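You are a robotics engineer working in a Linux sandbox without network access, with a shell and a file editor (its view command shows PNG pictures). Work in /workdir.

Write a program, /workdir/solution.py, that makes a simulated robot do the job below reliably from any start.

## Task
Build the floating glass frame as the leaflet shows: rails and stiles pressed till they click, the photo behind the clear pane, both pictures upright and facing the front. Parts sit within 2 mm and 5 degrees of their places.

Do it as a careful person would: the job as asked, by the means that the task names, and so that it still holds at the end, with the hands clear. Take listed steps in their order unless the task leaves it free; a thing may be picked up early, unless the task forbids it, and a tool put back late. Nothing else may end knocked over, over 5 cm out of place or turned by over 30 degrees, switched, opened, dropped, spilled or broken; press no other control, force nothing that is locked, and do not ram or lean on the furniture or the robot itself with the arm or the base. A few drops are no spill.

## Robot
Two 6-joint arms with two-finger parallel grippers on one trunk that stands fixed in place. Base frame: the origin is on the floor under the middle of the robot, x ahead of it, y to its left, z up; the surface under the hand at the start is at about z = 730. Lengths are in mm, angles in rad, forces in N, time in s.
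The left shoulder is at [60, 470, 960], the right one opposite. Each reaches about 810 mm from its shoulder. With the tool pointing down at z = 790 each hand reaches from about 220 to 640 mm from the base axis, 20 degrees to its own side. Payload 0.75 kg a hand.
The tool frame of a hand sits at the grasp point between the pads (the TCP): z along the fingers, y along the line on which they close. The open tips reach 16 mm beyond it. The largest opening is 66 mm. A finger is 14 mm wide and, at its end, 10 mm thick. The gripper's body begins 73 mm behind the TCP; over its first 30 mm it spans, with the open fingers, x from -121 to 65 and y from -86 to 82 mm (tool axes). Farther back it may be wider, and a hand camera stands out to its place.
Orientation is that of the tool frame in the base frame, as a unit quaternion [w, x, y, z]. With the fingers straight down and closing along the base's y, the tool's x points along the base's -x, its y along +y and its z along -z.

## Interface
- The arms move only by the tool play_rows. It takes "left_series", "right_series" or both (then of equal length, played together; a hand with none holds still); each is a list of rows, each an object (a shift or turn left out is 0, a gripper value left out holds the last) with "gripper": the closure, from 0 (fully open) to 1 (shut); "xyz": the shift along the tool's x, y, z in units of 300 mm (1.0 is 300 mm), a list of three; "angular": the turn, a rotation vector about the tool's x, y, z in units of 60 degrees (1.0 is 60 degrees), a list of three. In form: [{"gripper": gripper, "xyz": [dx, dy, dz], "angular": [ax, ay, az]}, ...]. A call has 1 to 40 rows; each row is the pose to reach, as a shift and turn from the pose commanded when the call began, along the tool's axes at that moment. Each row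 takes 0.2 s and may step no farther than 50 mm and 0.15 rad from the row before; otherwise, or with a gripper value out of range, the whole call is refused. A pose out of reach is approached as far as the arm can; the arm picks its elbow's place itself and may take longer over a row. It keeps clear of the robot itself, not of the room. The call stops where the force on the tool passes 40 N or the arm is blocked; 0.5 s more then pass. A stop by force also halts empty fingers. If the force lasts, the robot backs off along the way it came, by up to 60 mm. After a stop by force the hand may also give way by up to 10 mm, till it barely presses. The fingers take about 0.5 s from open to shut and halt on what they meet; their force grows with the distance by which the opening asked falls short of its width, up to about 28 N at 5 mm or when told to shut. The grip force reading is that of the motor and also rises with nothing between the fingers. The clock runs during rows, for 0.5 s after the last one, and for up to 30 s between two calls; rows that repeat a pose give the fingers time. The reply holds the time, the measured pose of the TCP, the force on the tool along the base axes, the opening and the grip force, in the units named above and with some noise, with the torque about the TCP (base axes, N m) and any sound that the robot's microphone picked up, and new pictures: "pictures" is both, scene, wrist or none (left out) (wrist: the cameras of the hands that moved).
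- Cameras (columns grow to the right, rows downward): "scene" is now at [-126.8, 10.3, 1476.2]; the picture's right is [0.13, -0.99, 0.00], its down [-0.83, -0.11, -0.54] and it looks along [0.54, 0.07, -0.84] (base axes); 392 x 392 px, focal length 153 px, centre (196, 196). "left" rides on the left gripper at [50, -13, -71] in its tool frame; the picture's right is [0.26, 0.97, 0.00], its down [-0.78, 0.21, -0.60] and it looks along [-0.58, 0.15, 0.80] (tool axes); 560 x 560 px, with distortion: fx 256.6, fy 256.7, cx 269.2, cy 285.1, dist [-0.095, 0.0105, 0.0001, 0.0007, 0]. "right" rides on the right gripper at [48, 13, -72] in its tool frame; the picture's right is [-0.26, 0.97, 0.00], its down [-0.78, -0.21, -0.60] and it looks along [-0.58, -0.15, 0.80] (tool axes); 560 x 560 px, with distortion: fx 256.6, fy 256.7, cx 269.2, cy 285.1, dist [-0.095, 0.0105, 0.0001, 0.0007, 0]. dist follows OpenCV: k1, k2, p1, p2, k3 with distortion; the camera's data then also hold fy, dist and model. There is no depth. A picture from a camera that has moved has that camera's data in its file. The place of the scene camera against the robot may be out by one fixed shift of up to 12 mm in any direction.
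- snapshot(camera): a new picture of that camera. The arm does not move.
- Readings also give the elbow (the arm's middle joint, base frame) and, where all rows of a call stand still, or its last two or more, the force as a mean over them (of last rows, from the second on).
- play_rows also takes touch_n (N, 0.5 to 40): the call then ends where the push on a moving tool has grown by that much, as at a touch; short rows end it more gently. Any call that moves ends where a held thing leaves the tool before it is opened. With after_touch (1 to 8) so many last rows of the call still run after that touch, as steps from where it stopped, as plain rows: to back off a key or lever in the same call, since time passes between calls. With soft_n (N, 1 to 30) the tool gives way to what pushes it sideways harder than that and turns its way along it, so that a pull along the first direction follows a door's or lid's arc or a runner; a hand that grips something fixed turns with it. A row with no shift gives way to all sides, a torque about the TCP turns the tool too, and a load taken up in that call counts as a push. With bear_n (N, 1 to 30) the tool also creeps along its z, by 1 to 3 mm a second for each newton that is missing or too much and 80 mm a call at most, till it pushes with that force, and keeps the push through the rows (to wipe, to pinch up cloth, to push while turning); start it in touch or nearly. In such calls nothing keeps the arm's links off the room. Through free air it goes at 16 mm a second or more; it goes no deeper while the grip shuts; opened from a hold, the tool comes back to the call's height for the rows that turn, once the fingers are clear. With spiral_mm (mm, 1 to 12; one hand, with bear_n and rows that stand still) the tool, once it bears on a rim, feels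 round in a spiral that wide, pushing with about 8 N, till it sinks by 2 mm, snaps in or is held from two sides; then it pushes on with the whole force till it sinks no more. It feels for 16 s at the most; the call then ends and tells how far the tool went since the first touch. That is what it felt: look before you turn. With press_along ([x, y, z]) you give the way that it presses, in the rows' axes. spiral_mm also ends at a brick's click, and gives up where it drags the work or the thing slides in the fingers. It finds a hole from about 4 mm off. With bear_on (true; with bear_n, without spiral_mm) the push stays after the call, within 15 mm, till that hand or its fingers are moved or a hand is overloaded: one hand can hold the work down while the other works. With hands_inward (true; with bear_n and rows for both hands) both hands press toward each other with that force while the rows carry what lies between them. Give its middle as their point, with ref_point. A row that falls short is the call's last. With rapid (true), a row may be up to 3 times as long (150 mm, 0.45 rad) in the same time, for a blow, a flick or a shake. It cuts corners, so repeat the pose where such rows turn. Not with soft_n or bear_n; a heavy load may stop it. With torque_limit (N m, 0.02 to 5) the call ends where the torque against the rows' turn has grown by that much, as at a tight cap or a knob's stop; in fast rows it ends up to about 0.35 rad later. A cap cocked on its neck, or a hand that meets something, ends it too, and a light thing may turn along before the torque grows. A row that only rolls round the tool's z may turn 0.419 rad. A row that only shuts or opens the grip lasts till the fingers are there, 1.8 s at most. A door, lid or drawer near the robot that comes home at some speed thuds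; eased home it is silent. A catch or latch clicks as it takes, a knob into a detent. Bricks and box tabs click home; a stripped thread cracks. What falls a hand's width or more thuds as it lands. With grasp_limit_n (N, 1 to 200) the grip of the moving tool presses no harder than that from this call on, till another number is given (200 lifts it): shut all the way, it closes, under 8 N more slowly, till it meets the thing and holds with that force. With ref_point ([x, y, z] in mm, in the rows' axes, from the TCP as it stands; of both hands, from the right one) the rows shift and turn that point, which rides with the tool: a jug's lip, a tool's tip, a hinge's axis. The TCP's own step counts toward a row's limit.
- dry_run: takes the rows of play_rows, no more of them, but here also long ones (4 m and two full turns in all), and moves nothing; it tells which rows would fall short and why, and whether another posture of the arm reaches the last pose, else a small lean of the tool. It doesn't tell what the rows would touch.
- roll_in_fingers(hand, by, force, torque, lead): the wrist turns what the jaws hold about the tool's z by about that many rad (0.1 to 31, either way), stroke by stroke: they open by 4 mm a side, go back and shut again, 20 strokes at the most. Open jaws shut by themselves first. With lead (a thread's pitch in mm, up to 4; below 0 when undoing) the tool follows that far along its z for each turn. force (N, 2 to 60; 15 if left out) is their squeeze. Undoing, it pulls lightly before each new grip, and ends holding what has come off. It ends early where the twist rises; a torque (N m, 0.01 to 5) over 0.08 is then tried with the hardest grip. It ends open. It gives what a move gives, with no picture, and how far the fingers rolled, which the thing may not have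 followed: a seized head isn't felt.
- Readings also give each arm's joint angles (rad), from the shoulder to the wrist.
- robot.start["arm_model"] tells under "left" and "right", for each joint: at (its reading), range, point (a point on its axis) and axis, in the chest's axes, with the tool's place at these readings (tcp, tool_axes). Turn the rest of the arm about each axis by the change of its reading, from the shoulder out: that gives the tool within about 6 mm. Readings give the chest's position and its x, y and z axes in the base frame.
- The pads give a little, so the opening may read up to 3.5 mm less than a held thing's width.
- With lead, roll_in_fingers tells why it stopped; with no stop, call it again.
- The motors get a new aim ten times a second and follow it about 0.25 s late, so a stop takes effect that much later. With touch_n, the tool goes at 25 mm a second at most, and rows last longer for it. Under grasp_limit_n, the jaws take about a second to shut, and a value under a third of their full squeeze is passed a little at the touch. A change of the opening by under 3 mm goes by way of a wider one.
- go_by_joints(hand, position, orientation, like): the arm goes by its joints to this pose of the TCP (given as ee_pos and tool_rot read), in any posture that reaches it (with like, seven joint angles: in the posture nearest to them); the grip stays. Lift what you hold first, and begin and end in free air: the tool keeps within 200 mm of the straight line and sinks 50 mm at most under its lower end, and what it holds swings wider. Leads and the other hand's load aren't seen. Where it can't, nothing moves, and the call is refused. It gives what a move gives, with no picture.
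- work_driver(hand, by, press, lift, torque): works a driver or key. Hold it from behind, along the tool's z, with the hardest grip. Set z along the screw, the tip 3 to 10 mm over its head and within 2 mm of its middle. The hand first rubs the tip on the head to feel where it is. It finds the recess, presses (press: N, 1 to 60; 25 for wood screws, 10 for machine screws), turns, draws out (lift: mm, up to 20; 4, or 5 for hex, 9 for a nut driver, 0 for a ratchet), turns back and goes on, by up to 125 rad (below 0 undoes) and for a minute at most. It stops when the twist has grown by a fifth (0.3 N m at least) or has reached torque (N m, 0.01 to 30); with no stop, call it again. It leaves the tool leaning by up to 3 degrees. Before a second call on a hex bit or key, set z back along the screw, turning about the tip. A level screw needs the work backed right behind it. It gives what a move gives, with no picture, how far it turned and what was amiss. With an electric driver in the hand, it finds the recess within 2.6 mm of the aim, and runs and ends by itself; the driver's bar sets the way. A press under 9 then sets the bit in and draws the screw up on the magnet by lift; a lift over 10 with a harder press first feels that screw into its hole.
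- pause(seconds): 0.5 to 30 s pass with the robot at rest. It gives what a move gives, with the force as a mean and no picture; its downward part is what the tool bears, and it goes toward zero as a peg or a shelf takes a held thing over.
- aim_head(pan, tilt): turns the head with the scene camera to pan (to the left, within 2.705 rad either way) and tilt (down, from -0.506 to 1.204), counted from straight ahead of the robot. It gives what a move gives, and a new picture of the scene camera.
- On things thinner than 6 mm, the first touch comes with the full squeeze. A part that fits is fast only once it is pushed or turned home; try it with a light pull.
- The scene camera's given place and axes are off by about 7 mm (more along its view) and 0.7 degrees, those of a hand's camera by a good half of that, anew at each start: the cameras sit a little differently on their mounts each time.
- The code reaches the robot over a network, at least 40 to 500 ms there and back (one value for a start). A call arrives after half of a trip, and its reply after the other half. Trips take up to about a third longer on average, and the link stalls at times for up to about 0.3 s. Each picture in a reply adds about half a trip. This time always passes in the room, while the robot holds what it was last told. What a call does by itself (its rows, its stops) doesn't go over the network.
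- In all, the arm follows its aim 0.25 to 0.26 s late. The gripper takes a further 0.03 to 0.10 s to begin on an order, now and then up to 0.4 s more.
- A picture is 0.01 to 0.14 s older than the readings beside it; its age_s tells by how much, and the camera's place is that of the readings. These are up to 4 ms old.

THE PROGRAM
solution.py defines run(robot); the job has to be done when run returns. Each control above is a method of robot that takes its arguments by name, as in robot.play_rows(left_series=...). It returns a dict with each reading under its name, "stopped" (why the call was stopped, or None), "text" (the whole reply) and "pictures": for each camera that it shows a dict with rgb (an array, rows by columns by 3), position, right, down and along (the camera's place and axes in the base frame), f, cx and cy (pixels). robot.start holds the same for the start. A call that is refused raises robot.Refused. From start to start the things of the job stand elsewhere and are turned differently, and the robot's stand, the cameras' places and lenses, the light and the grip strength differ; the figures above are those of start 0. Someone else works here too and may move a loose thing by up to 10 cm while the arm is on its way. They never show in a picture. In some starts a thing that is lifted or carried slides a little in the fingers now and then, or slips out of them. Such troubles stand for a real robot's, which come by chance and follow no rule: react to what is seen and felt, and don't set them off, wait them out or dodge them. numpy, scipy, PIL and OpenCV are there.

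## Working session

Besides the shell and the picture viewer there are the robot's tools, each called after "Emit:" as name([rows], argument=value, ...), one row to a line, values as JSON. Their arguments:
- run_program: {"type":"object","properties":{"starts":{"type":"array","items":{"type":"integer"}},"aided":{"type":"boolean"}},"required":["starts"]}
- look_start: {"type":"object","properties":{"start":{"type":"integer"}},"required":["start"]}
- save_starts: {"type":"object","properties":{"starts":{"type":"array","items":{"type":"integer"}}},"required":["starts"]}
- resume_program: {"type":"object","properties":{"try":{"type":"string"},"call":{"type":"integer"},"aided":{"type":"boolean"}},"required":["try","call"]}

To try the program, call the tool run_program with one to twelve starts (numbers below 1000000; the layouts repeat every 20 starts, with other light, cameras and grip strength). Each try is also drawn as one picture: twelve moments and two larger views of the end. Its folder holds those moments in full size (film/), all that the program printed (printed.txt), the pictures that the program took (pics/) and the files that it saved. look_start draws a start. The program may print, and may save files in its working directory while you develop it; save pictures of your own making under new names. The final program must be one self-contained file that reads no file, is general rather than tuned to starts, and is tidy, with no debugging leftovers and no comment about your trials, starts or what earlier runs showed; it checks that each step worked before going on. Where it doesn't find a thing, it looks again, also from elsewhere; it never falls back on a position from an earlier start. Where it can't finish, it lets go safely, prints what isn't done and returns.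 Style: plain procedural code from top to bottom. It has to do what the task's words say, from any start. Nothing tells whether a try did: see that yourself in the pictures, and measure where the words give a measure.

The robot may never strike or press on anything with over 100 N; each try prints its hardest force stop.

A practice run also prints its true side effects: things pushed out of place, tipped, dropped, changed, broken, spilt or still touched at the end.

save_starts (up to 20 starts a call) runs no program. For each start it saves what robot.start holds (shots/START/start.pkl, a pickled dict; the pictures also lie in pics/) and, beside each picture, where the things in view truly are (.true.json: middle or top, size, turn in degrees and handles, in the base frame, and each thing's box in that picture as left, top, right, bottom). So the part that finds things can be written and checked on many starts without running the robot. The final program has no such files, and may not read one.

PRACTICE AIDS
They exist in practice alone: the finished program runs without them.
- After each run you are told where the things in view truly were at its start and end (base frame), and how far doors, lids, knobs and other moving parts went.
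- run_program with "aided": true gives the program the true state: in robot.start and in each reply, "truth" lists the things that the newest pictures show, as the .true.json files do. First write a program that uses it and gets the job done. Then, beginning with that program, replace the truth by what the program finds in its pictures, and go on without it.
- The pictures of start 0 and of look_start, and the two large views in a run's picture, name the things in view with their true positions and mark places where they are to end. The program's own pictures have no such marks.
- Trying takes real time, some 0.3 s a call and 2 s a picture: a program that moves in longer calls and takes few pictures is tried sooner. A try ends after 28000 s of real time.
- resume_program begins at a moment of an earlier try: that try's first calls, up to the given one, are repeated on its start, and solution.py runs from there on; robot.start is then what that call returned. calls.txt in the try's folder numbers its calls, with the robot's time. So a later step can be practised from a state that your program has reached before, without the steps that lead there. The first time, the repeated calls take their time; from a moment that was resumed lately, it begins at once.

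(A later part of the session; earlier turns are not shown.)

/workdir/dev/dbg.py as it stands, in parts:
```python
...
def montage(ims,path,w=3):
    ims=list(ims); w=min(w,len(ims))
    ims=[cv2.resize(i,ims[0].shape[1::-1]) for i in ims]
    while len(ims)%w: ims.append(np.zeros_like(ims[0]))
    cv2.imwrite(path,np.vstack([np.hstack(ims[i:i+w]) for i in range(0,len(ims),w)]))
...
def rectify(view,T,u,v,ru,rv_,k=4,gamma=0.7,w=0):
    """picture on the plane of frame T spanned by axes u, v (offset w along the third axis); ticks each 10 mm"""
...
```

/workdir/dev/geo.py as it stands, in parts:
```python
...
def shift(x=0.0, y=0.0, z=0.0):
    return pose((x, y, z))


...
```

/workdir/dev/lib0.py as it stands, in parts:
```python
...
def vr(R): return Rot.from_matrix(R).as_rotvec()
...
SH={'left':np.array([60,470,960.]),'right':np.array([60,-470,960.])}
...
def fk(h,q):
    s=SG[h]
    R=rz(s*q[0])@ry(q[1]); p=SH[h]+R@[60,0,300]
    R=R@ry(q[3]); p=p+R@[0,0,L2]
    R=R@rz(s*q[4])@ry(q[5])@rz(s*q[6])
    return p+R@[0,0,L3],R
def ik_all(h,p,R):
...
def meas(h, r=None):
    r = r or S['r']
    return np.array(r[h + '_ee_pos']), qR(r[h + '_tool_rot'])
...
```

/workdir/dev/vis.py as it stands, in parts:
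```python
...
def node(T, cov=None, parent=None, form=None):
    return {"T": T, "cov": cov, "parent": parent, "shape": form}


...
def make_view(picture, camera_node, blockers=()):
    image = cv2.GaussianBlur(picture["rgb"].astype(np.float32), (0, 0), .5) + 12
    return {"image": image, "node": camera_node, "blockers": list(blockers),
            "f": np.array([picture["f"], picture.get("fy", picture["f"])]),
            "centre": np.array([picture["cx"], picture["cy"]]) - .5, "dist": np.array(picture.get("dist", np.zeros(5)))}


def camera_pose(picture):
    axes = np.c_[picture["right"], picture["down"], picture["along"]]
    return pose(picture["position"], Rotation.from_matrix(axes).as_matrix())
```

View /workdir/pics/a.png

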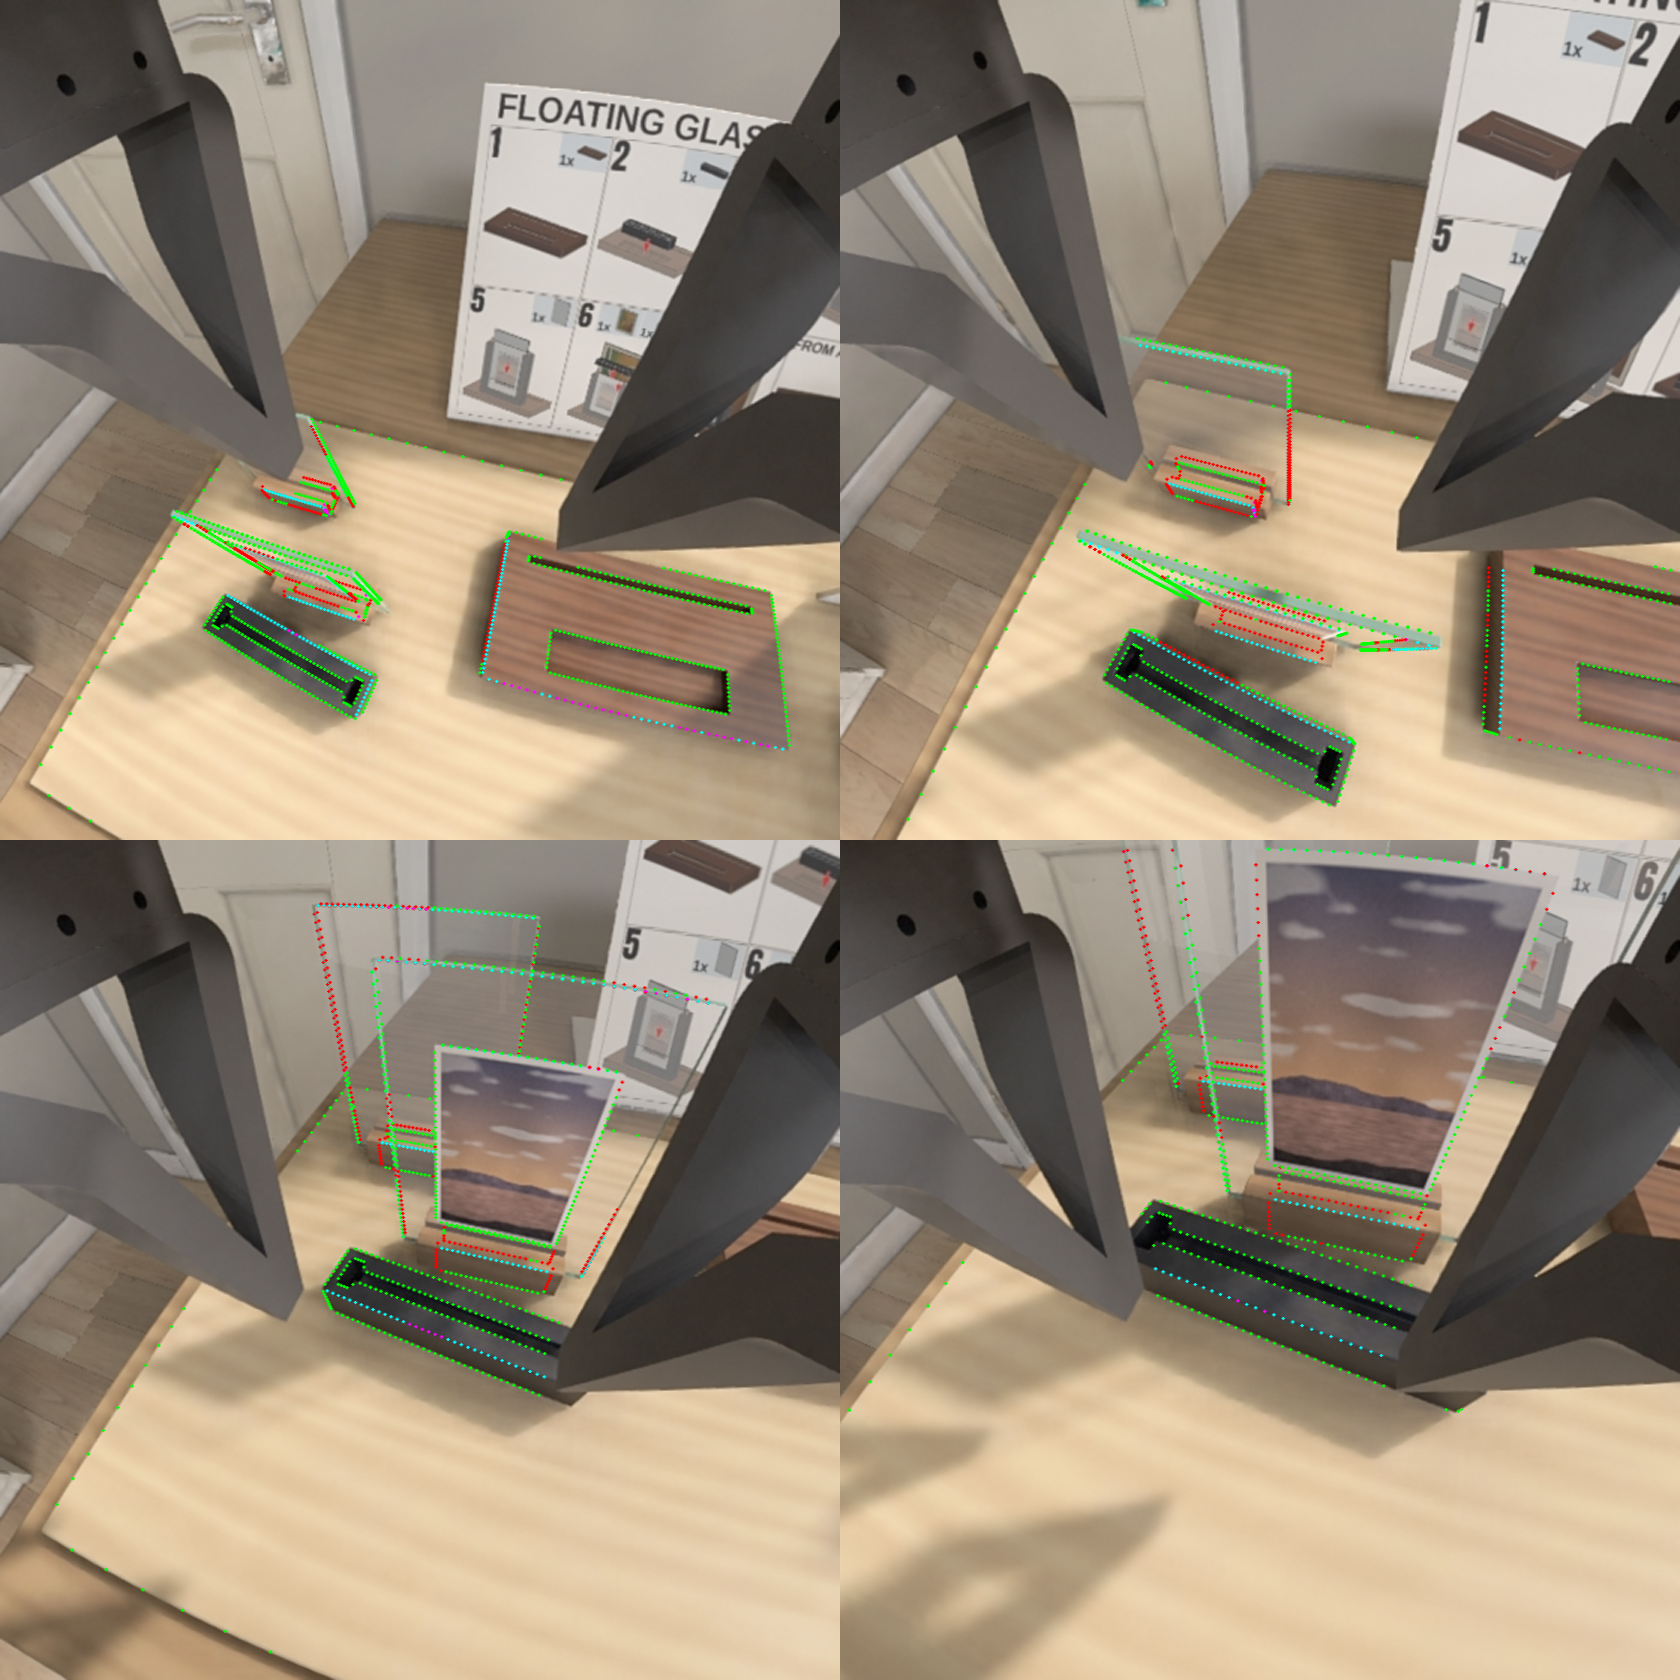

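View /workdir/pics/b.png

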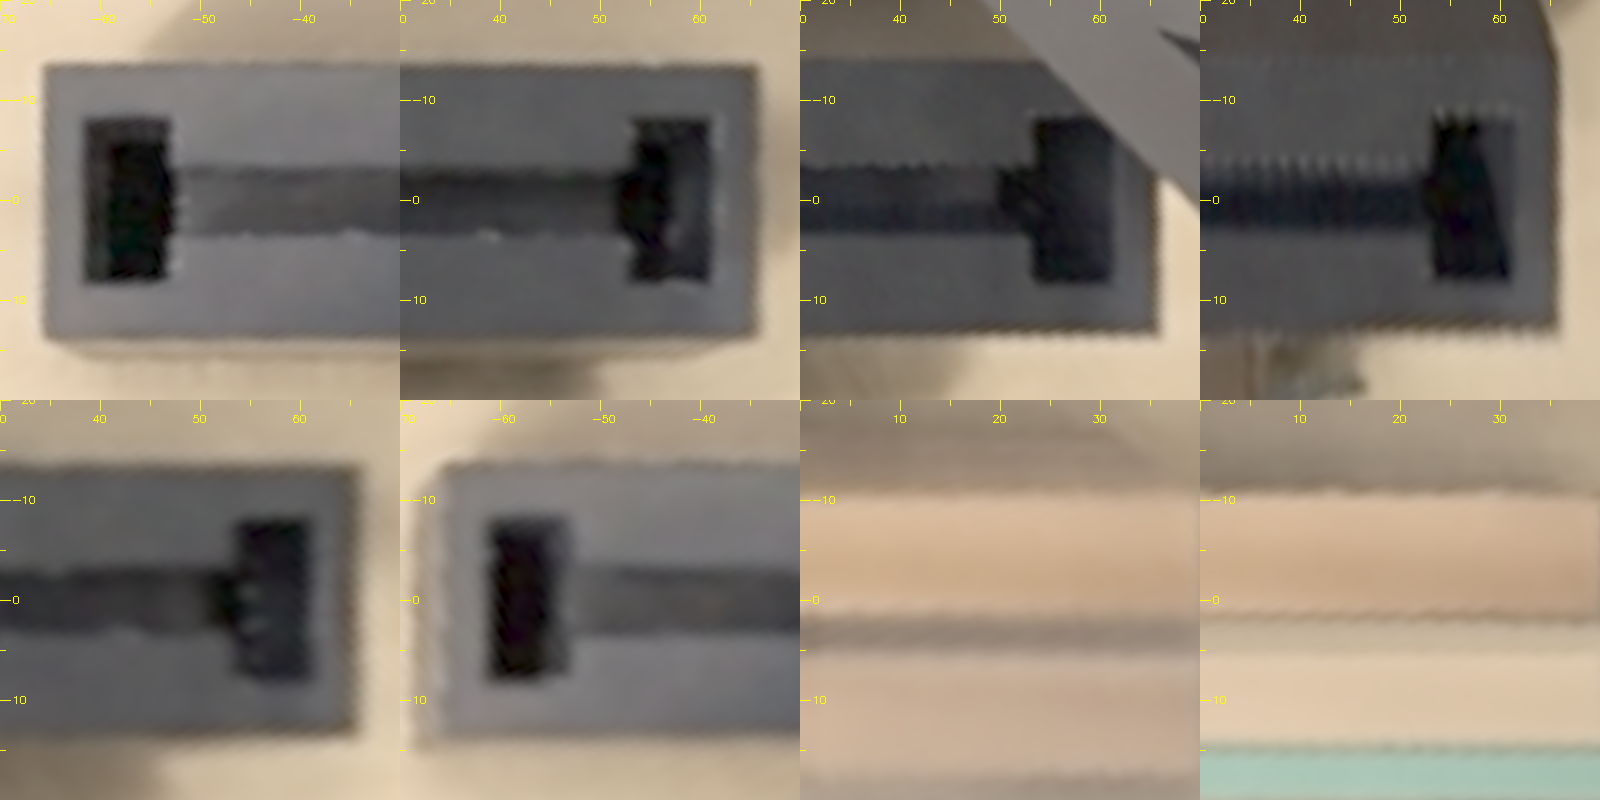

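```bash
cd /workdir
cat dev/t3.py dev/t4.py; cat > dev/a7.py <<'E'
exec(open('dev/lib0.py').read())
import matplotlib
E
python -c "import matplotlib; print(matplotlib.__version__)"; python - <<'E'
exec(open('dev/lib0.py').read())
for run in ('004','005'):
    L=pickle.load(open(f'runs/{run}_start0/log.pkl','rb')); prev={}
    for i,r in enumerate(L):
        if 'cmd' not in r: continue
        h,p,R=r['cmd']; q=np.array(r[h+'_joint angles']); qs,d=ik_all(h,p,R)
        qc=min(qs,key=lambda a:np.abs(a-q).max())
        if h in prev:
            w=fk(h,q)[0]-SH[h]
            print(run,i,h[0],'dq',np.degrees(q-prev[h])[[0,1,3,4,5,6]].round(0),'lag',np.degrees(q-qc)[[0,1,3,4,5,6]],'reach %d'%np.hypot(w[0],w[1]),'F',r[h+'_contact_force'],r['stopped'] or '')
        prev[h]=q
E
```

```text
def run(robot):
    init(robot)
    move('right', [300, -330, 1000], ori(0,10))
    move('left', [330, 100, 900], ori(-60,0))
    for g in (0,0.3,0.55,0.75,0.92):
        move('left', [330, 100, 900], ori(-60,0),'wrist',grip=g,hold=3,tag='fing')
    move('left', [330, 100, 900], ori(-60,0),grip=0,hold=3)
    # mutual views
    move('right',[300,-80,900],ori(90,60))
    for az,g in ((0,0),(0,0.9),(-45,0),(-90,0),(-135,0)):
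        move('left',[300,70,900],ori(az,0),grip=g,hold=3)
        snap('right','hand')
    move('left',[330,170,900],ori(-90,0),grip=0)
    move('right', [300, -200, 950], ori(60,0))
    for g in (0,0.3,0.55,0.75,0.92):
        move('right', [300, -200, 950], ori(60,0),'wrist',grip=g,hold=3,tag='fing')
    move('right', [300, -300, 1000], ori(30,0),grip=0)
    # joint sweep
    p,R=np.array([490,0,850.]),ori(-60,20)
    move('left',p,R,'wrist',tag='sweep')
    q0=min(ik_all('left',p,R)[0],key=lambda q:abs(q[4]))
    sg=np.array([1,-1,0,1,1,1,1])
    for s in list(np.arange(0.5,3.1,.5))+list(np.arange(2.5,-3.1,-.5))+list(np.arange(-2.5,0.1,.5)):
        q=q0+np.radians(s)*sg
        r=move('left',*fk('left',q),'wrist',tag='sweep',hold=1)
        print('   s',s,np.degrees(np.array(r['left_joint angles'])-q))
    save()
def qof(h,p,R,ref):
    return min(ik_all(h,p,R)[0],key=lambda q:abs(q-ref).sum())
def play(h,poses,**kw):
    p0,R0=S[h]
    rows=[{'xyz':list(R0.T@(p-p0)/300),'angular':list(vr(R0.T@R)/(np.pi/3))} for p,R in poses]
    r=S['robot'].play_rows(**{h+'_series':rows},**kw); S['r']=r; S[h]=poses[-1]
    return r
def rep(tag,h,p,R):
    pm,Rm=meas(h); q=np.array(S['r'][h+'_joint angles'])
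    print(tag,'err',pm-p,np.degrees(vr(Rm@R.T)),'dq',np.degrees(q-qof(h,p,R,q))[[0,1,3,4,5,6]],'F',S['r'][h+'_contact_force'])
def run(robot):
    init(robot); h='left'
    move('right', [300, -330, 1000], ori(0,10))
    p,R=np.array([449,50,830.]),ori(-90,30)
    move(h,p+[0,0,60],R); move(h,p,R)
    for k in range(3):
        S['r']=robot.pause(seconds=2); rep('pause',h,p,R)
    for k in range(1,13):
        play(h,[(p+[0,0,-.3*k],R)]); rep('z%.1f'%(-.3*k),h,p,R)
    for k in range(1,17):
        play(h,[(p+[.5*k,0,-3.6],R)]); rep('x%.1f'%(.5*k),h,p,R)
    q0=qof(h,p,R,np.array(S['r'][h+'_joint angles']))
    for j in (0,1,3,4,5,6):
        for s in (1,-1):
            for a in (3,4):
                q=q0.copy(); q[j]+=np.radians(a*s*(.7 if j<4 else 1)); play(h,[fk(h,q)]*2); rep('j%d %d'%(j,a*s),h,*fk(h,q))
    rng=np.random.default_rng(0)
    A=np.radians([.5,1.6,0,1.0,.5,.6,.6])
    for k in range(10):
        t=p+rng.uniform(-2,2,3); q=qof(h,t,R,q0)
        poses=[]
        for i in range(10): poses+=[fk(h,q+A*(-1)**i*(1-i/11))]*2
        play(h,poses+[(t,R)]); rep('dither',h,t,R)
004 2 l dq [ 0. 10. -3.  0. -7.  0.] lag [ 0.   -0.17 -0.23  0.12  0.7  -0.03] reach 590 F [-4.7, 5.8, 0.9] 
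004 3 l dq [-3.  0. 10.  1. -3. -4.] lag [ 0.02  2.34 -0.66  0.29  0.19 -0.21] reach 547 F [6.4, -5.4, -2.7] 
004 4 l dq [ 13.  -3.   3. -33.  -4.  77.] lag [-0.15  0.41  0.37  0.52 -0.38 -0.47] reach 572 F [-1.1, 4.8, -0.9] 
004 5 l dq [ -14.   -1.   -1.   60.   -6. -130.] lag [ 0.17 -0.39 -0.   -0.14  0.15  0.49] reach 594 F [-5.8, 4.5, 1.3] 
004 6 l dq [  5. -11.   4. -54.  -4.  97.] lag [-0.19  1.87  0.2   0.68 -0.11 -0.78] reach 601 F [0.3, 0.6, -2.6] 
004 7 l dq [-10.  10. -16.  11.  -0. -17.] lag [ 0.03 -0.58  0.74  0.68 -0.22 -0.38] reach 658 F [-7.5, 5.4, -0.2] 
004 8 l dq [  4.  10. -13.   3.  -3.  -7.] lag [-0.09 -0.37  0.39  0.3   0.33  0.28] reach 704 F [-7.3, 6.9, -0.8] 
004 9 l dq [  3.  11. -11.  -6.  -4.   6.] lag [-0.14 -0.62  0.48  0.92  0.45 -0.64] reach 737 F [-7.9, 8.0, 2.1] 
004 10 l dq [  8. -39.  38.  -0.  25.  14.] lag [-0.33  1.39 -0.05  0.3  -0.27 -0.36] reach 553 F [4.0, -4.5, -0.2] 
004 11 l dq [-15.   0.  -8.  18.  32.  -2.] lag [-0.2  -0.39 -0.01  0.52 -0.09 -0.49] reach 474 F [-7.3, 3.5, -2.1] 
004 12 l dq [-10.  -2.  18.   0. -14. -10.] lag [-0.06  1.92 -0.62  0.8   0.1  -0.29] reach 443 F [6.1, -3.3, -0.2] 
004 13 l dq [-10.   8. -16.   0.   6. -10.] lag [-0.11  0.13  0.    0.97 -0.22 -0.17] reach 493 F [-7.4, 2.2, -1.3] 
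004 14 l dq [ 18. -32.  44.  -0. -11.  17.] lag [-0.68  1.03 -0.24  0.69  0.09 -1.2 ] reach 319 F [5.1, -2.4, -0.4] 
004 15 l dq [ -1.  11.   6.   0. -19.  -1.] lag [ 0.1  -0.87 -0.1   0.69  0.08 -0.47] reach 338 F [1.1, -0.9, 2.5] 
004 16 l dq [-2. 10. -1.  0. -7. -2.] lag [ 0.14 -0.72  0.4   0.92  0.23 -0.66] reach 351 F [-2.7, 2.5, 1.7] 
004 17 l dq [ -1. -15.  24. -29. -24.  25.] lag [ 0.16  0.78 -0.4   2.2   0.05 -1.87] reach 300 F [4.0, -1.6, -3.4] 
004 18 l dq [  3.  -9. -36.  29.  59. -23.] lag [-0.67 -0.95  0.82  0.57 -0.12 -0.55] reach 323 F [-4.0, 2.3, -1.3] 
004 19 r dq [ 16.  35. -12.  -0. -24.  16.] lag [-0.18 -0.46  0.07  0.    0.42 -0.18] reach 450 F [-4.7, -4.0, 0.6] 
004 20 r dq [  6.  -0.  14.  -0. -14.   7.] lag [-0.34  0.15 -0.96 -0.11  0.49 -0.11] reach 409 F [1.3, 1.4, 0.1] 
004 21 r dq [-11.  15. -28.   0.  14. -12.] lag [ 0.73 -0.67  0.22  0.17  0.3   0.04] reach 505 F [-11.3, -4.6, 2.5] 
004 22 r dq [ -17.  -16.   47.   79.  -20. -174.] lag [ 0.47 -0.58 -0.5   0.08 -0.23  0.51] reach 409 F [-0.1, 0.9, 1.7] 
004 23 r dq [ 15.   1. -12. -32.  -9.  44.] lag [-0.19 -0.46 -0.18 -0.71  0.47  0.58] reach 452 F [-4.0, -2.9, 1.8] 
004 24 r dq [ 12.  -5.  15.  10. -32.  31.] lag [-20.32  -1.76   2.73 -59.    37.89  -3.17] reach 423 F [3.2, 2.9, -2.6] 
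004 25 r dq [-22.   4. -23. -58.  48.  87.] lag [ 0.66 -2.08  0.82  0.17  0.08 -0.14] reach 414 F [-4.5, -1.2, 0.5] 
004 26 r dq [ 15.  -3.   3. -29. -13.  37.] lag [ 0.35  0.2   0.02 -0.03  0.75  0.17] reach 460 F [4.8, 4.2, -3.3] 
004 27 r dq [ 11. -19.   8. -10.  10.  13.] lag [ 0.89 -0.17 -0.31  0.04  1.07  0.33] reach 414 F [3.1, 4.4, -0.4] 
004 28 r dq [ -8.  14. -38.  39.  38. -32.] lag [ 0.6  -1.69  0.24 -0.4   0.49  0.31] reach 441 F [-4.7, -3.2, -1.8] 
004 29 r dq [ -15.   -4.   37.   80.  -35. -161.] lag [ 0.68 -2.32  0.75 -0.41 -0.65  0.71] reach 471 F [-4.4, -1.9, 1.0] 
004 30 l dq [ 17.  30. -31.  -0.   1.  17.] lag [-0.18 -0.51  0.21  0.52 -0.19 -0.35] reach 474 F [-5.3, 5.7, -0.8] 
004 32 l dq [  0.   0.  -0.  -0.   0. -90.] lag [-0.07 -0.4  -0.02  0.17  0.22 -0.19] reach 473 F [-4.3, 5.9, -2.1] 
005 2 l dq [ 0.  0.  0.  0.  0. -0.] lag [-0.19 -0.65 -0.48  0.    0.23  0.05] reach 460 F [-0.5, 1.3, 1.0] 
005 3 l dq [ 0.  0.  0.  0.  0. -0.] lag [-0.19 -0.59 -0.48  0.17  0.23 -0.36] reach 460 F [0.1, 0.4, 1.1] 
005 4 l dq [ 0.  0.  0. -0. -0.  0.] lag [-0.19 -0.59 -0.31  0.    0.06 -0.36] reach 460 F [0.9, 0.3, 1.7] 
005 5 l dq [0. 0. 0. 0. 0. 0.] lag [-0.19 -0.59 -0.31  0.17  0.17 -0.36] reach 459 F [-1.4, 2.2, 0.3] 
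005 6 l dq [ 0.  0.  0. -0.  0.  0.] lag [-0.19 -0.48 -0.31  0.    0.17 -0.36] reach 459 F [-1.8, 1.5, 0.4] 
005 7 l dq [0. 0. 0. 0. 0. 0.] lag [-0.08 -0.48 -0.31  0.11  0.35 -0.3 ] reach 458 F [-1.7, 3.1, -0.6] 
005 8 r dq [   8.   33.    5.  108.  -29. -171.] lag [ 0.17 -0.7   0.46 -0.08 -0.73 -0.06] reach 456 F [-3.7, -2.1, 1.8] 
005 9 l dq [ 5.  1. -2.  0.  1. 65.] lag [-0.25 -0.58  0.28  0.11 -0.13 -0.42] reach 466 F [-3.4, 4.3, -0.2] 
005 11 l dq [ 0.  0. -0. -0.  0.  0.] lag [-0.02 -0.52  0.05 -0.11 -0.13 -0.25] reach 467 F [0.6, 0.4, 1.3] 
005 13 l dq [  0.   0.  -0.  -0.   0. -45.] lag [-0.02 -0.52 -0.07 -0.17  0.27  0.17] reach 466 F [-2.4, 4.1, -0.7] 
005 15 l dq [  0.   0.  -0.  -0.  -0. -45.] lag [ 0.04 -0.41 -0.13 -0.29  0.04  0.65] reach 467 F [-1.4, 1.4, 0.6] 
005 17 l dq [  0.   0.   0.   0.   0. -45.] lag [ 0.04 -0.41 -0.13 -0.29  0.04  0.68] reach 467 F [-0.1, 1.3, -0.3] 
005 19 l dq [-11.  -9.  17.   0.  -6.  33.] lag [ 0.12  1.42 -0.49  0.11  0.35 -0.53] reach 403 F [3.6, -5.7, -0.1] 
005 20 r dq [   6.  -11.  -20. -103.   29.  124.] lag [-0.07 -0.43  0.15 -0.29 -0.22  0.23] reach 361 F [-2.7, -3.7, -0.7] 
005 21 r dq [ 0.  0. -0.  0.  0.  0.] lag [-0.07 -0.43  0.04 -0.29 -0.22  0.23] reach 361 F [-2.3, -3.9, -0.8] 
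005 22 r dq [0. 0. 0. 0. 0. 0.] lag [-0.07 -0.31  0.04 -0.29 -0.22  0.23] reach 361 F [-0.9, -1.5, 1.6] 
005 23 r dq [ 0.  0. -0.  0.  0.  0.] lag [-0.07 -0.31 -0.02 -0.29 -0.22  0.23] reach 362 F [-2.1, -0.9, -0.5] 
005 24 r dq [0. 0. 0. 0. 0. 0.] lag [-0.07 -0.31 -0.02 -0.29 -0.22  0.23] reach 362 F [-1.2, -1.6, -0.4] 
005 25 r dq [0. 0. 0. 0. 0. 0.] lag [-0.07 -0.31 -0.02 -0.29 -0.22  0.23] reach 362 F [-1.2, -1.0, 0.2] 
005 26 r dq [-13. -13.   7.   0.   8.  16.] lag [ 0.21  1.23 -0.55 -0.11 -0.14 -0.33] reach 298 F [3.9, 2.0, -0.7] 
005 27 l dq [ -2.  36. -53.   6.  -3.  26.] lag [ 0.06 -0.47  0.1   0.16  0.43 -0.42] reach 636 F [-7.6, 7.8, 0.2] 
005 28 l dq [ 0.  0. -0.  0.  0.  1.] lag [-0.27  0.03 -0.52 -0.05  0.1  -0.23] reach 636 F [0.6, 0.1, 0.7] 
005 29 l dq [1. 0. 0. 1. 0. 0.] lag [-0.25  0.53 -0.62  0.14 -0.05 -0.33] reach 633 F [2.8, -2.8, -0.5] 
005 30 l dq [1. 0. 0. 0. 1. 1.] lag [-0.18  1.14 -0.83 -0.14  0.31 -0.14] reach 629 F [4.6, -4.4, -0.5] 
005 31 l dq [1. 0. 0. 0. 1. 1.] lag [-0.17  1.64 -1.16 -0.18  0.55 -0.13] reach 625 F [4.9, -5.9, -0.4] 
005 32 l dq [1. 0. 1. 1. 0. 0.] lag [-0.15  2.14 -0.86 -0.16  0.34 -0.23] reach 621 F [7.4, -8.2, -1.7] 
005 33 l dq [ 0. -1.  1.  1.  1.  0.] lag [-0.19  2.13 -0.44  0.03  0.35 -0.27] reach 617 F [1.6, -0.5, -3.1] 
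005 34 l dq [-0.  0. -1. -0. -0. -0.] lag [ 0.02  1.63 -0.46  0.24  0.74  0.06] reach 619 F [-2.9, 1.9, -1.5] 
005 35 l dq [-0. -0. -1. -0. -0. -0.] lag [ 0.12  1.07 -0.64  0.34  0.84  0.16] reach 623 F [-4.3, 4.7, -1.1] 
005 36 l dq [-0.  0. -0. -1. -1. -1.] lag [ 0.16  0.57 -0.26  0.04  0.13  0.14] reach 628 F [-3.5, 3.5, -0.8] 
005 37 l dq [-1.  0. -1. -0.  0. -1.] lag [ 0.03  0.07 -0.44  0.36  0.63  0.07] reach 631 F [-5.1, 4.8, 0.0] 
005 38 l dq [-1.  1. -1. -0. -0. -0.] lag [ 0.02  0.14 -0.75  0.52  0.85  0.17] reach 634 F [-6.4, 7.6, 0.2] 
005 39 l dq [-0.  0. -0. -1. -1. -0.] lag [ 0.23 -0.13 -0.3   0.05  0.55  0.33] reach 636 F [-4.1, 4.7, 0.8] 
005 40 l dq [-1.  1. -1. -0. -0. -1.] lag [ 0.16 -0.05 -0.32  0.26  0.65  0.25] reach 639 F [-7.5, 6.4, 0.4] 
005 41 l dq [-0.  0. -0. -1. -1. -0.] lag [ 0.31 -0.38 -0.05  0.07  0.23  0.47] reach 642 F [-4.9, 3.0, 0.8] 
005 42 l dq [-1.  1. -0. -0. -0. -1.] lag [ 0.13 -0.37  0.16  0.23  0.44  0.28] reach 643 F [-6.4, 7.1, 0.2] 
005 43 l dq [-1.  1. -1. -0. -0. -1.] lag [ 0.11 -0.18 -0.42  0.33  0.71  0.26] reach 647 F [-7.8, 7.1, 1.4] 
005 44 l dq [-0.  0. -0. -1. -1. -0.] lag [ 0.21 -0.45 -0.04  0.25  0.24  0.36] reach 650 F [-4.6, 4.6, 0.9] 
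005 45 l dq [-1.  1. -1. -1.  0. -0.] lag [ 0.14 -0.03 -0.63  0.12  0.85  0.46] reach 653 F [-8.1, 7.6, 0.6] 
005 46 l dq [ 0.  0.  0.  1.  0. -0.] lag [-0.19  0.52 -1.01  0.25  0.41 -0.15] reach 652 F [1.1, -0.9, 0.8] 
005 47 l dq [1. 0. 1. 0. 0. 1.] lag [-0.06  1.02 -0.94 -0.07  0.14 -0.02] reach 649 F [3.8, -4.1, -0.1] 
005 48 l dq [0. 0. 1. 1. 0. 0.] lag [-0.16  1.64 -0.12  0.06 -0.07 -0.35] reach 642 F [8.0, -7.4, -1.1] 
005 49 l dq [ 1. -0.  0.  0.  1.  1.] lag [-0.14  2.02 -0.62 -0.04  0.4  -0.34] reach 639 F [5.0, -4.5, -3.5] 
005 50 l dq [ 1. -0.  1.  1.  0.  1.] lag [-0.07  2.07  0.08 -0.03  0.01 -0.32] reach 634 F [9.8, -8.8, -1.3] 
005 51 l dq [ 1. -0.  0.  0.  0.  1.] lag [-0.06  2.22 -0.25 -0.13 -0.2  -0.08] reach 634 F [6.4, -7.3, -1.9] Traceback (most recent call last):
  File "<string>", line 1, in <module>
    import matplotlib; print(matplotlib.__version__)
    ^^^^^^^^^^^^^^^^^
ModuleNotFoundError: No module named 'matplotlib'
```

```bash
cd /workdir && python - <<'E'
exec(open('dev/lib0.py').read())
def jac(h,q):
    J=[]; p,R=fk(h,q)
    for j in (0,1,3,4,5,6):
        d=q.copy(); d[j]+=1e-5; p1,R1=fk(h,d); J.append(np.r_[(p1-p)/1000,vr(R1@R.T)]/1e-5)
    return np.array(J).T
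L=pickle.load(open('runs/005_start0/log.pkl','rb')); A=[];B=[];E=[]
for i,r in enumerate(L):
    if 'cmd' not in r: continue
    h,p,R=r['cmd']; q=np.array(r[h+'_joint angles']); qs,d=ik_all(h,p,R); pm,Rm=meas(h,r)
    E.append(np.r_[fk(h,q)[0]-pm,np.degrees(vr(fk(h,q)[1]@Rm.T))])
    if h!='left': continue
    qc=min(qs,key=lambda a:np.abs(a-q).max())
    A.append(np.degrees(q-qc)[[0,1,3,4,5,6]]); B.append(jac(h,q).T@np.r_[r[h+'_contact_force'],r[h+'_torque']])
A=np.array(A);B=np.array(B); print('fk err',np.abs(E).max(0))
for j in range(6):
    c=np.polyfit(A[:,j],B[:,j],1); print(j,'Nm/deg',c,'res',np.std(B[:,j]-np.polyval(c,A[:,j])),'range',B[:,j].min(),B[:,j].max())
for n in range(20):
    s=pickle.load(open(f'shots/{n}/start.pkl','rb')); print(n,s['chest position'],np.ravel(s['chest axes']),fk('left',np.array(s['left_joint angles']))[0]-s['left_ee_pos'],s['head pan, tilt'])
print(s.keys()); print(s['arm_model']['left'])
E
python - <<'E'
import cv2,numpy as np,pickle
ims=[]
for n in range(20):
    s=pickle.load(open(f'/workdir/shots/{n}/start.pkl','rb')); im=s['pictures']['scene']['rgb'][...,::-1]
    ims.append(cv2.resize(im,(392,392)))
cv2.imwrite('/workdir/pics/a.png',np.vstack([np.hstack(ims[i:i+5]) for i in range(0,20,5)]))
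E
```

```text
fk err [0.79 0.75 1.48 0.19 0.19 0.19]
0 Nm/deg [1.19 0.05] res 0.3000559328748785 range -0.695197828269608 0.9225465083892436
1 Nm/deg [0.02 0.16] res 0.7160488946605411 range -0.835455045606798 1.644877072566069
2 Nm/deg [1.45 0.87] res 1.4513949341124328 range -2.783523460984165 2.5106392718134773
3 Nm/deg [ 0.08 -0.02] res 0.10825676229883181 range -0.26506282384902863 0.2762019798421669
4 Nm/deg [ 2.36 -0.5 ] res 1.0574837600642795 range -2.308823080385314 2.012986604954699
5 Nm/deg [0.06 0.01] res 0.025866074682838625 range -0.06837523830954978 0.06028953923408472
0 [0.1, 0.0, 960.1] [1. 0. 0. 0. 1. 0. 0. 0. 1.] [ 0.31 -0.93 -0.31] [0.127, 0.997]
1 [-0.0, -0.1, 960.0] [1. 0. 0. 0. 1. 0. 0. 0. 1.] [0.35 0.35 0.08] [0.073, 0.855]
2 [0.0, -0.1, 960.0] [1. 0. 0. 0. 1. 0. 0. 0. 1.] [ 0.52 -0.54 -0.36] [0.087, 0.929]
3 [-0.1, 0.2, 959.8] [1. 0. 0. 0. 1. 0. 0. 0. 1.] [ 0.52 -0.12  0.08] [-0.023, 0.981]
4 [0.2, 0.1, 960.0] [ 1.  0.  0. -0.  1.  0.  0.  0.  1.] [ 0.3   0.1  -0.32] [-0.077, 0.644]
5 [-0.2, 0.1, 959.9] [ 1.  0.  0. -0.  1.  0.  0.  0.  1.] [-0.49 -0.74 -0.07] [0.021, 0.888]
6 [-0.1, -0.1, 960.0] [ 1.  0.  0. -0.  1.  0.  0.  0.  1.] [ 0.4   0.12 -0.8 ] [0.066, 0.827]
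7 [0.1, 0.1, 960.2] [1. 0. 0. 0. 1. 0. 0. 0. 1.] [-0.   -0.61 -0.68] [0.14, 1.058]
8 [-0.0, 0.0, 960.0] [1. 0. 0. 0. 1. 0. 0. 0. 1.] [ 0.68 -0.48 -0.01] [0.14, 0.915]
9 [0.1, -0.1, 960.1] [1. 0. 0. 0. 1. 0. 0. 0. 1.] [-0.05 -0.46  0.  ] [0.169, 0.723]
10 [0.1, -0.1, 959.9] [1. 0. 0. 0. 1. 0. 0. 0. 1.] [ 0.31 -0.27 -0.02] [-0.012, 0.834]
11 [0.1, -0.1, 959.8] [1. 0. 0. 0. 1. 0. 0. 0. 1.] [0.3  0.01 0.01] [0.182, 1.033]
12 [0.1, 0.1, 959.9] [1. 0. 0. 0. 1. 0. 0. 0. 1.] [-0.32 -0.35 -0.7 ] [0.096, 0.822]
13 [-0.1, -0.0, 959.9] [1. 0. 0. 0. 1. 0. 0. 0. 1.] [ 0.21 -0.13 -0.15] [-0.002, 0.846]
14 [-0.3, -0.0, 959.8] [1. 0. 0. 0. 1. 0. 0. 0. 1.] [-0.05 -0.6   0.47] [-0.096, 0.768]
15 [0.0, -0.1, 959.9] [1. 0. 0. 0. 1. 0. 0. 0. 1.] [ 0.07 -0.46 -0.13] [-0.087, 0.916]
16 [0.0, -0.1, 960.0] [1. 0. 0. 0. 1. 0. 0. 0. 1.] [-0.11 -0.43 -0.75] [0.199, 0.958]
17 [0.0, -0.0, 959.9] [1. 0. 0. 0. 1. 0. 0. 0. 1.] [ 0.05 -0.13 -0.24] [-0.066, 0.904]
18 [-0.1, 0.0, 960.0] [1. 0. 0. 0. 1. 0. 0. 0. 1.] [ 0.25 -0.07 -0.07] [0.122, 0.913]
19 [0.2, -0.0, 960.1] [1. 0. 0. 0. 1. 0. 0. 0. 1.] [-0.18  0.19 -0.46] [0.103, 0.824]
dict_keys(['stopped', 'text', 't', 'left_ee_pos', 'left_tool_rot', 'left_contact_force', 'left_torque', 'left_opening', 'left_gripper_force', 'left_joint angles', 'left_elbow', 'right_ee_pos', 'right_tool_rot', 'right_contact_force', 'right_torque', 'right_opening', 'right_gripper_force', 'right_joint angles', 'right_elbow', 'chest position', 'chest axes', 'head pan, tilt', 'pictures', 'arm_model'])
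{'at': [0.90199, 0.28815, 0.0, 1.43379, 0.00262, 1.43396, 0.90181], 'range': [[-3.05433, 3.05433], [-1.81514, 1.22173], [0.0, 0.0], [0.03491, 3.10669], [-3.05433, 3.05433], [-1.8326, 2.19911], [-3.05433, 3.05433]], 'point': [[60.0, 470.0, -48.0], [60.0, 470.0, 0.0], [60.0, 470.0, 0.0], [148.3, 358.3, 270.7], [270.9, 203.2, 240.6], [332.2, 125.6, 225.5], [331.0, 126.7, 120.8]], 'axis': [[0.0, 0.0, -1.0], [0.7845, 0.6201, 0.0], [0.0, 0.0, 0.0], [0.7845, 0.6201, 0.0], [-0.613, 0.7756, 0.1507], [0.7843, 0.6204, -0.0025], [0.0109, -0.0098, 0.9999]], 'slides': [False, False, False, False, False, False, False], 'tcp': [330.1, 127.6, 25.8], 'tool_axes': [[-0.9999, -0.0011, 0.0101], [-0.001, 1.0, 0.0098], [-0.0101, 0.0098, -0.9999]]}
```

View /workdir/pics/a.png

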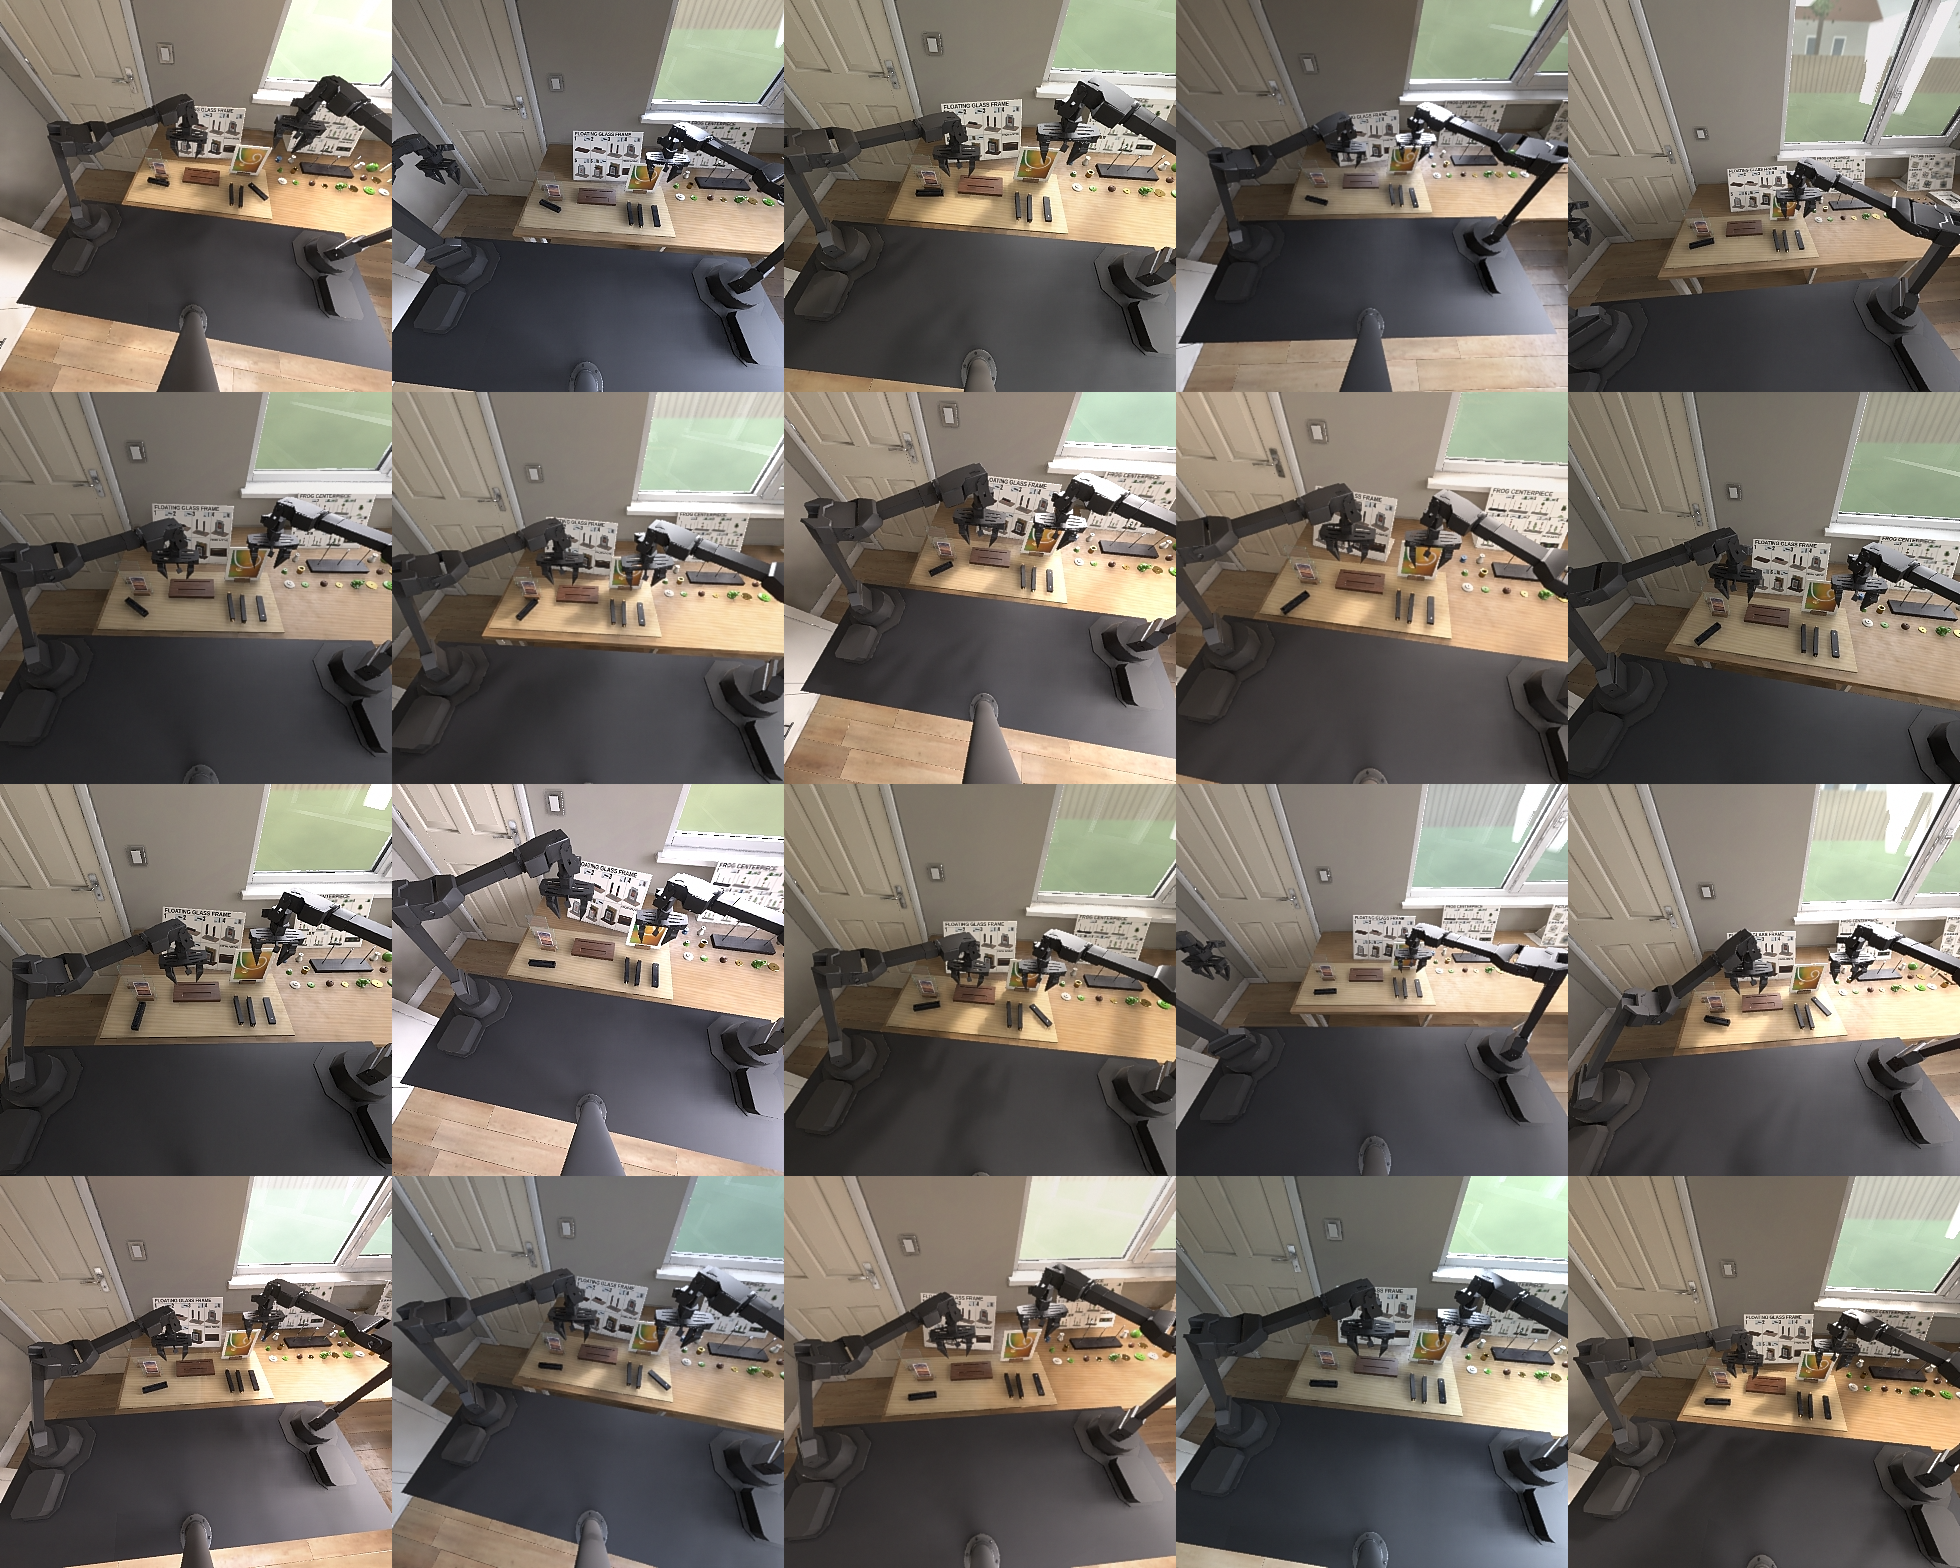

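```bash
cd /workdir && cat > dev/a7.py <<'E'
for f in ('geo','shapes','vis','dbg','models'): exec(open(f'dev/{f}.py').read())
import json
ims=[]
for n,z in ((0,833),(3,833),(11,833),(4,833)):
    s=pickle.load(open(f'shots/{n}/start.pkl','rb')); p=s['pictures']['scene']; v=make_view(p,node(camera_pose(p)))
    ims.append(rectify(v,shift(0,0,z),Y,X,(-700,700),(-300,500),.6))
montage(ims,'pics/a.png',2)
seen={}
for n in range(20):
    T=[x for c in ('scene','left','right') for x in json.load(open(f'shots/{n}/pics/000_{c}.true.json'))['things']]
    b=[x for x in T if 'backdrop' in x['name']][0]['centre']; P=np.array([b[0]-63,b[1]+255])
    for x in T: seen.setdefault(x['name'],set()).add((*(np.array(x['centre'][:2])-P).tolist(),x['foot_top_z'][1],*x['size']))
for k,v in seen.items():
    if len(v)<6: print(k,sorted(v)[:5])
E
python dev/a7.py; sed -n 1,12p runs/006_start0/calls.txt | cut -c1-300; python -c "
import pickle
L=pickle.load(open('runs/004_start0/log.pkl','rb')); print(L[5]['text']); print({k:v for k,v in L[5]['pictures']['left'].items() if k!='rgb'})"
```

```text
sunset photo pane [(-32.0, 240.0, 889.0, 105.0, 3.0, 146.0)]
clear cover pane [(43.0, 300.0, 889.0, 105.0, 3.0, 146.0)]
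backdrop picture [(63.0, -255.0, 958.0, 180.0, 5.0, 215.0)]
grooved stile [(-115.0, -236.0, 767.0, 18.0, 28.0, 159.0), (-107.0, -182.0, 767.0, 18.0, 28.0, 159.0)]
floating frame parts board [(-50.0, 0.0, 761.0, 800.0, 350.0, 31.0)]
weighted plinth [(0.0, 0.0, 759.0, 220.0, 110.0, 20.0)]
round foot [(45.0, -495.0, 748.0, 50.0, 50.0, 18.0)]
floating glass frame leaflet [(273.0, -29.0, 995.0, 420.0, 193.0, 265.0), (275.0, -44.0, 995.0, 420.0, 193.0, 265.0), (279.0, 1.0, 995.0, 420.0, 193.0, 265.0), (285.0, 21.0, 995.0, 420.0, 193.0, 265.0)]
tapered stem [(135.0, -495.0, 752.0, 32.0, 32.0, 22.0)]
1 1.7 s play_rows
2 5.5 s play_rows
3 6.9 s play_rows
4 9.8 s pause
5 12.7 s pause
6 15.5 s pause
7 16.6 s play_rows
8 17.6 s play_rows
9 18.7 s play_rows
10 19.8 s play_rows
11 20.9 s play_rows
12 22.0 s play_rows
t: 13.7
left_ee_pos: [465.7, 36.1, 833.3]
left_tool_rot: [0.199, 0.62, 0.741, -0.167]
left_contact_force: [-5.8, 4.5, 1.3]
left_torque: [-0.04, -0.11, 0.05]
left_opening: 65.8
left_gripper_force: 0.0
left_joint angles: [0.712, 0.735, 0.0, 1.307, 0.49, 0.738, -0.988]
left_elbow: [248.4, 308.9, 1140.7]
right_ee_pos: [330.5, -328.9, 1047.6]
right_tool_rot: [-0.005, 0.003, 1.0, -0.002]
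right_contact_force: [2.9, 1.7, 0.3]
right_torque: [-0.08, 0.06, -0.03]
right_opening: 66.1
right_gripper_force: 0.0
right_joint angles: [0.478, -0.171, 0.0, 1.803, 0.002, 1.52, 0.483]
right_elbow: [65.7, -466.0, 1265.5]
left joints allow a turn about the tool's z of: [1.92, -4.014]
chest position: [0.1, 0.0, 960.1]
chest axes: [[1.0, 0.0, 0.0], [0.0, 1.0, 0.0], [0.0, 0.0, 1.0]]
head pan, tilt: [0.127, 0.997]
{'position': array([438.1, 112.2, 869.2]), 'right': array([ 0.9123,  0.3885, -0.1291]), 'down': array([ 0.268 , -0.3284,  0.9057]), 'along': array([ 0.3095, -0.861 , -0.4037]), 'f': 256.6, 'cx': 269.2, 'cy': 285.1, 'fy': 256.7, 'dist': array([-0.095 ,  0.0105,  0.0001,  0.0007,  0.    ]), 'model': 'radial', 'age_s': 0.022}
```

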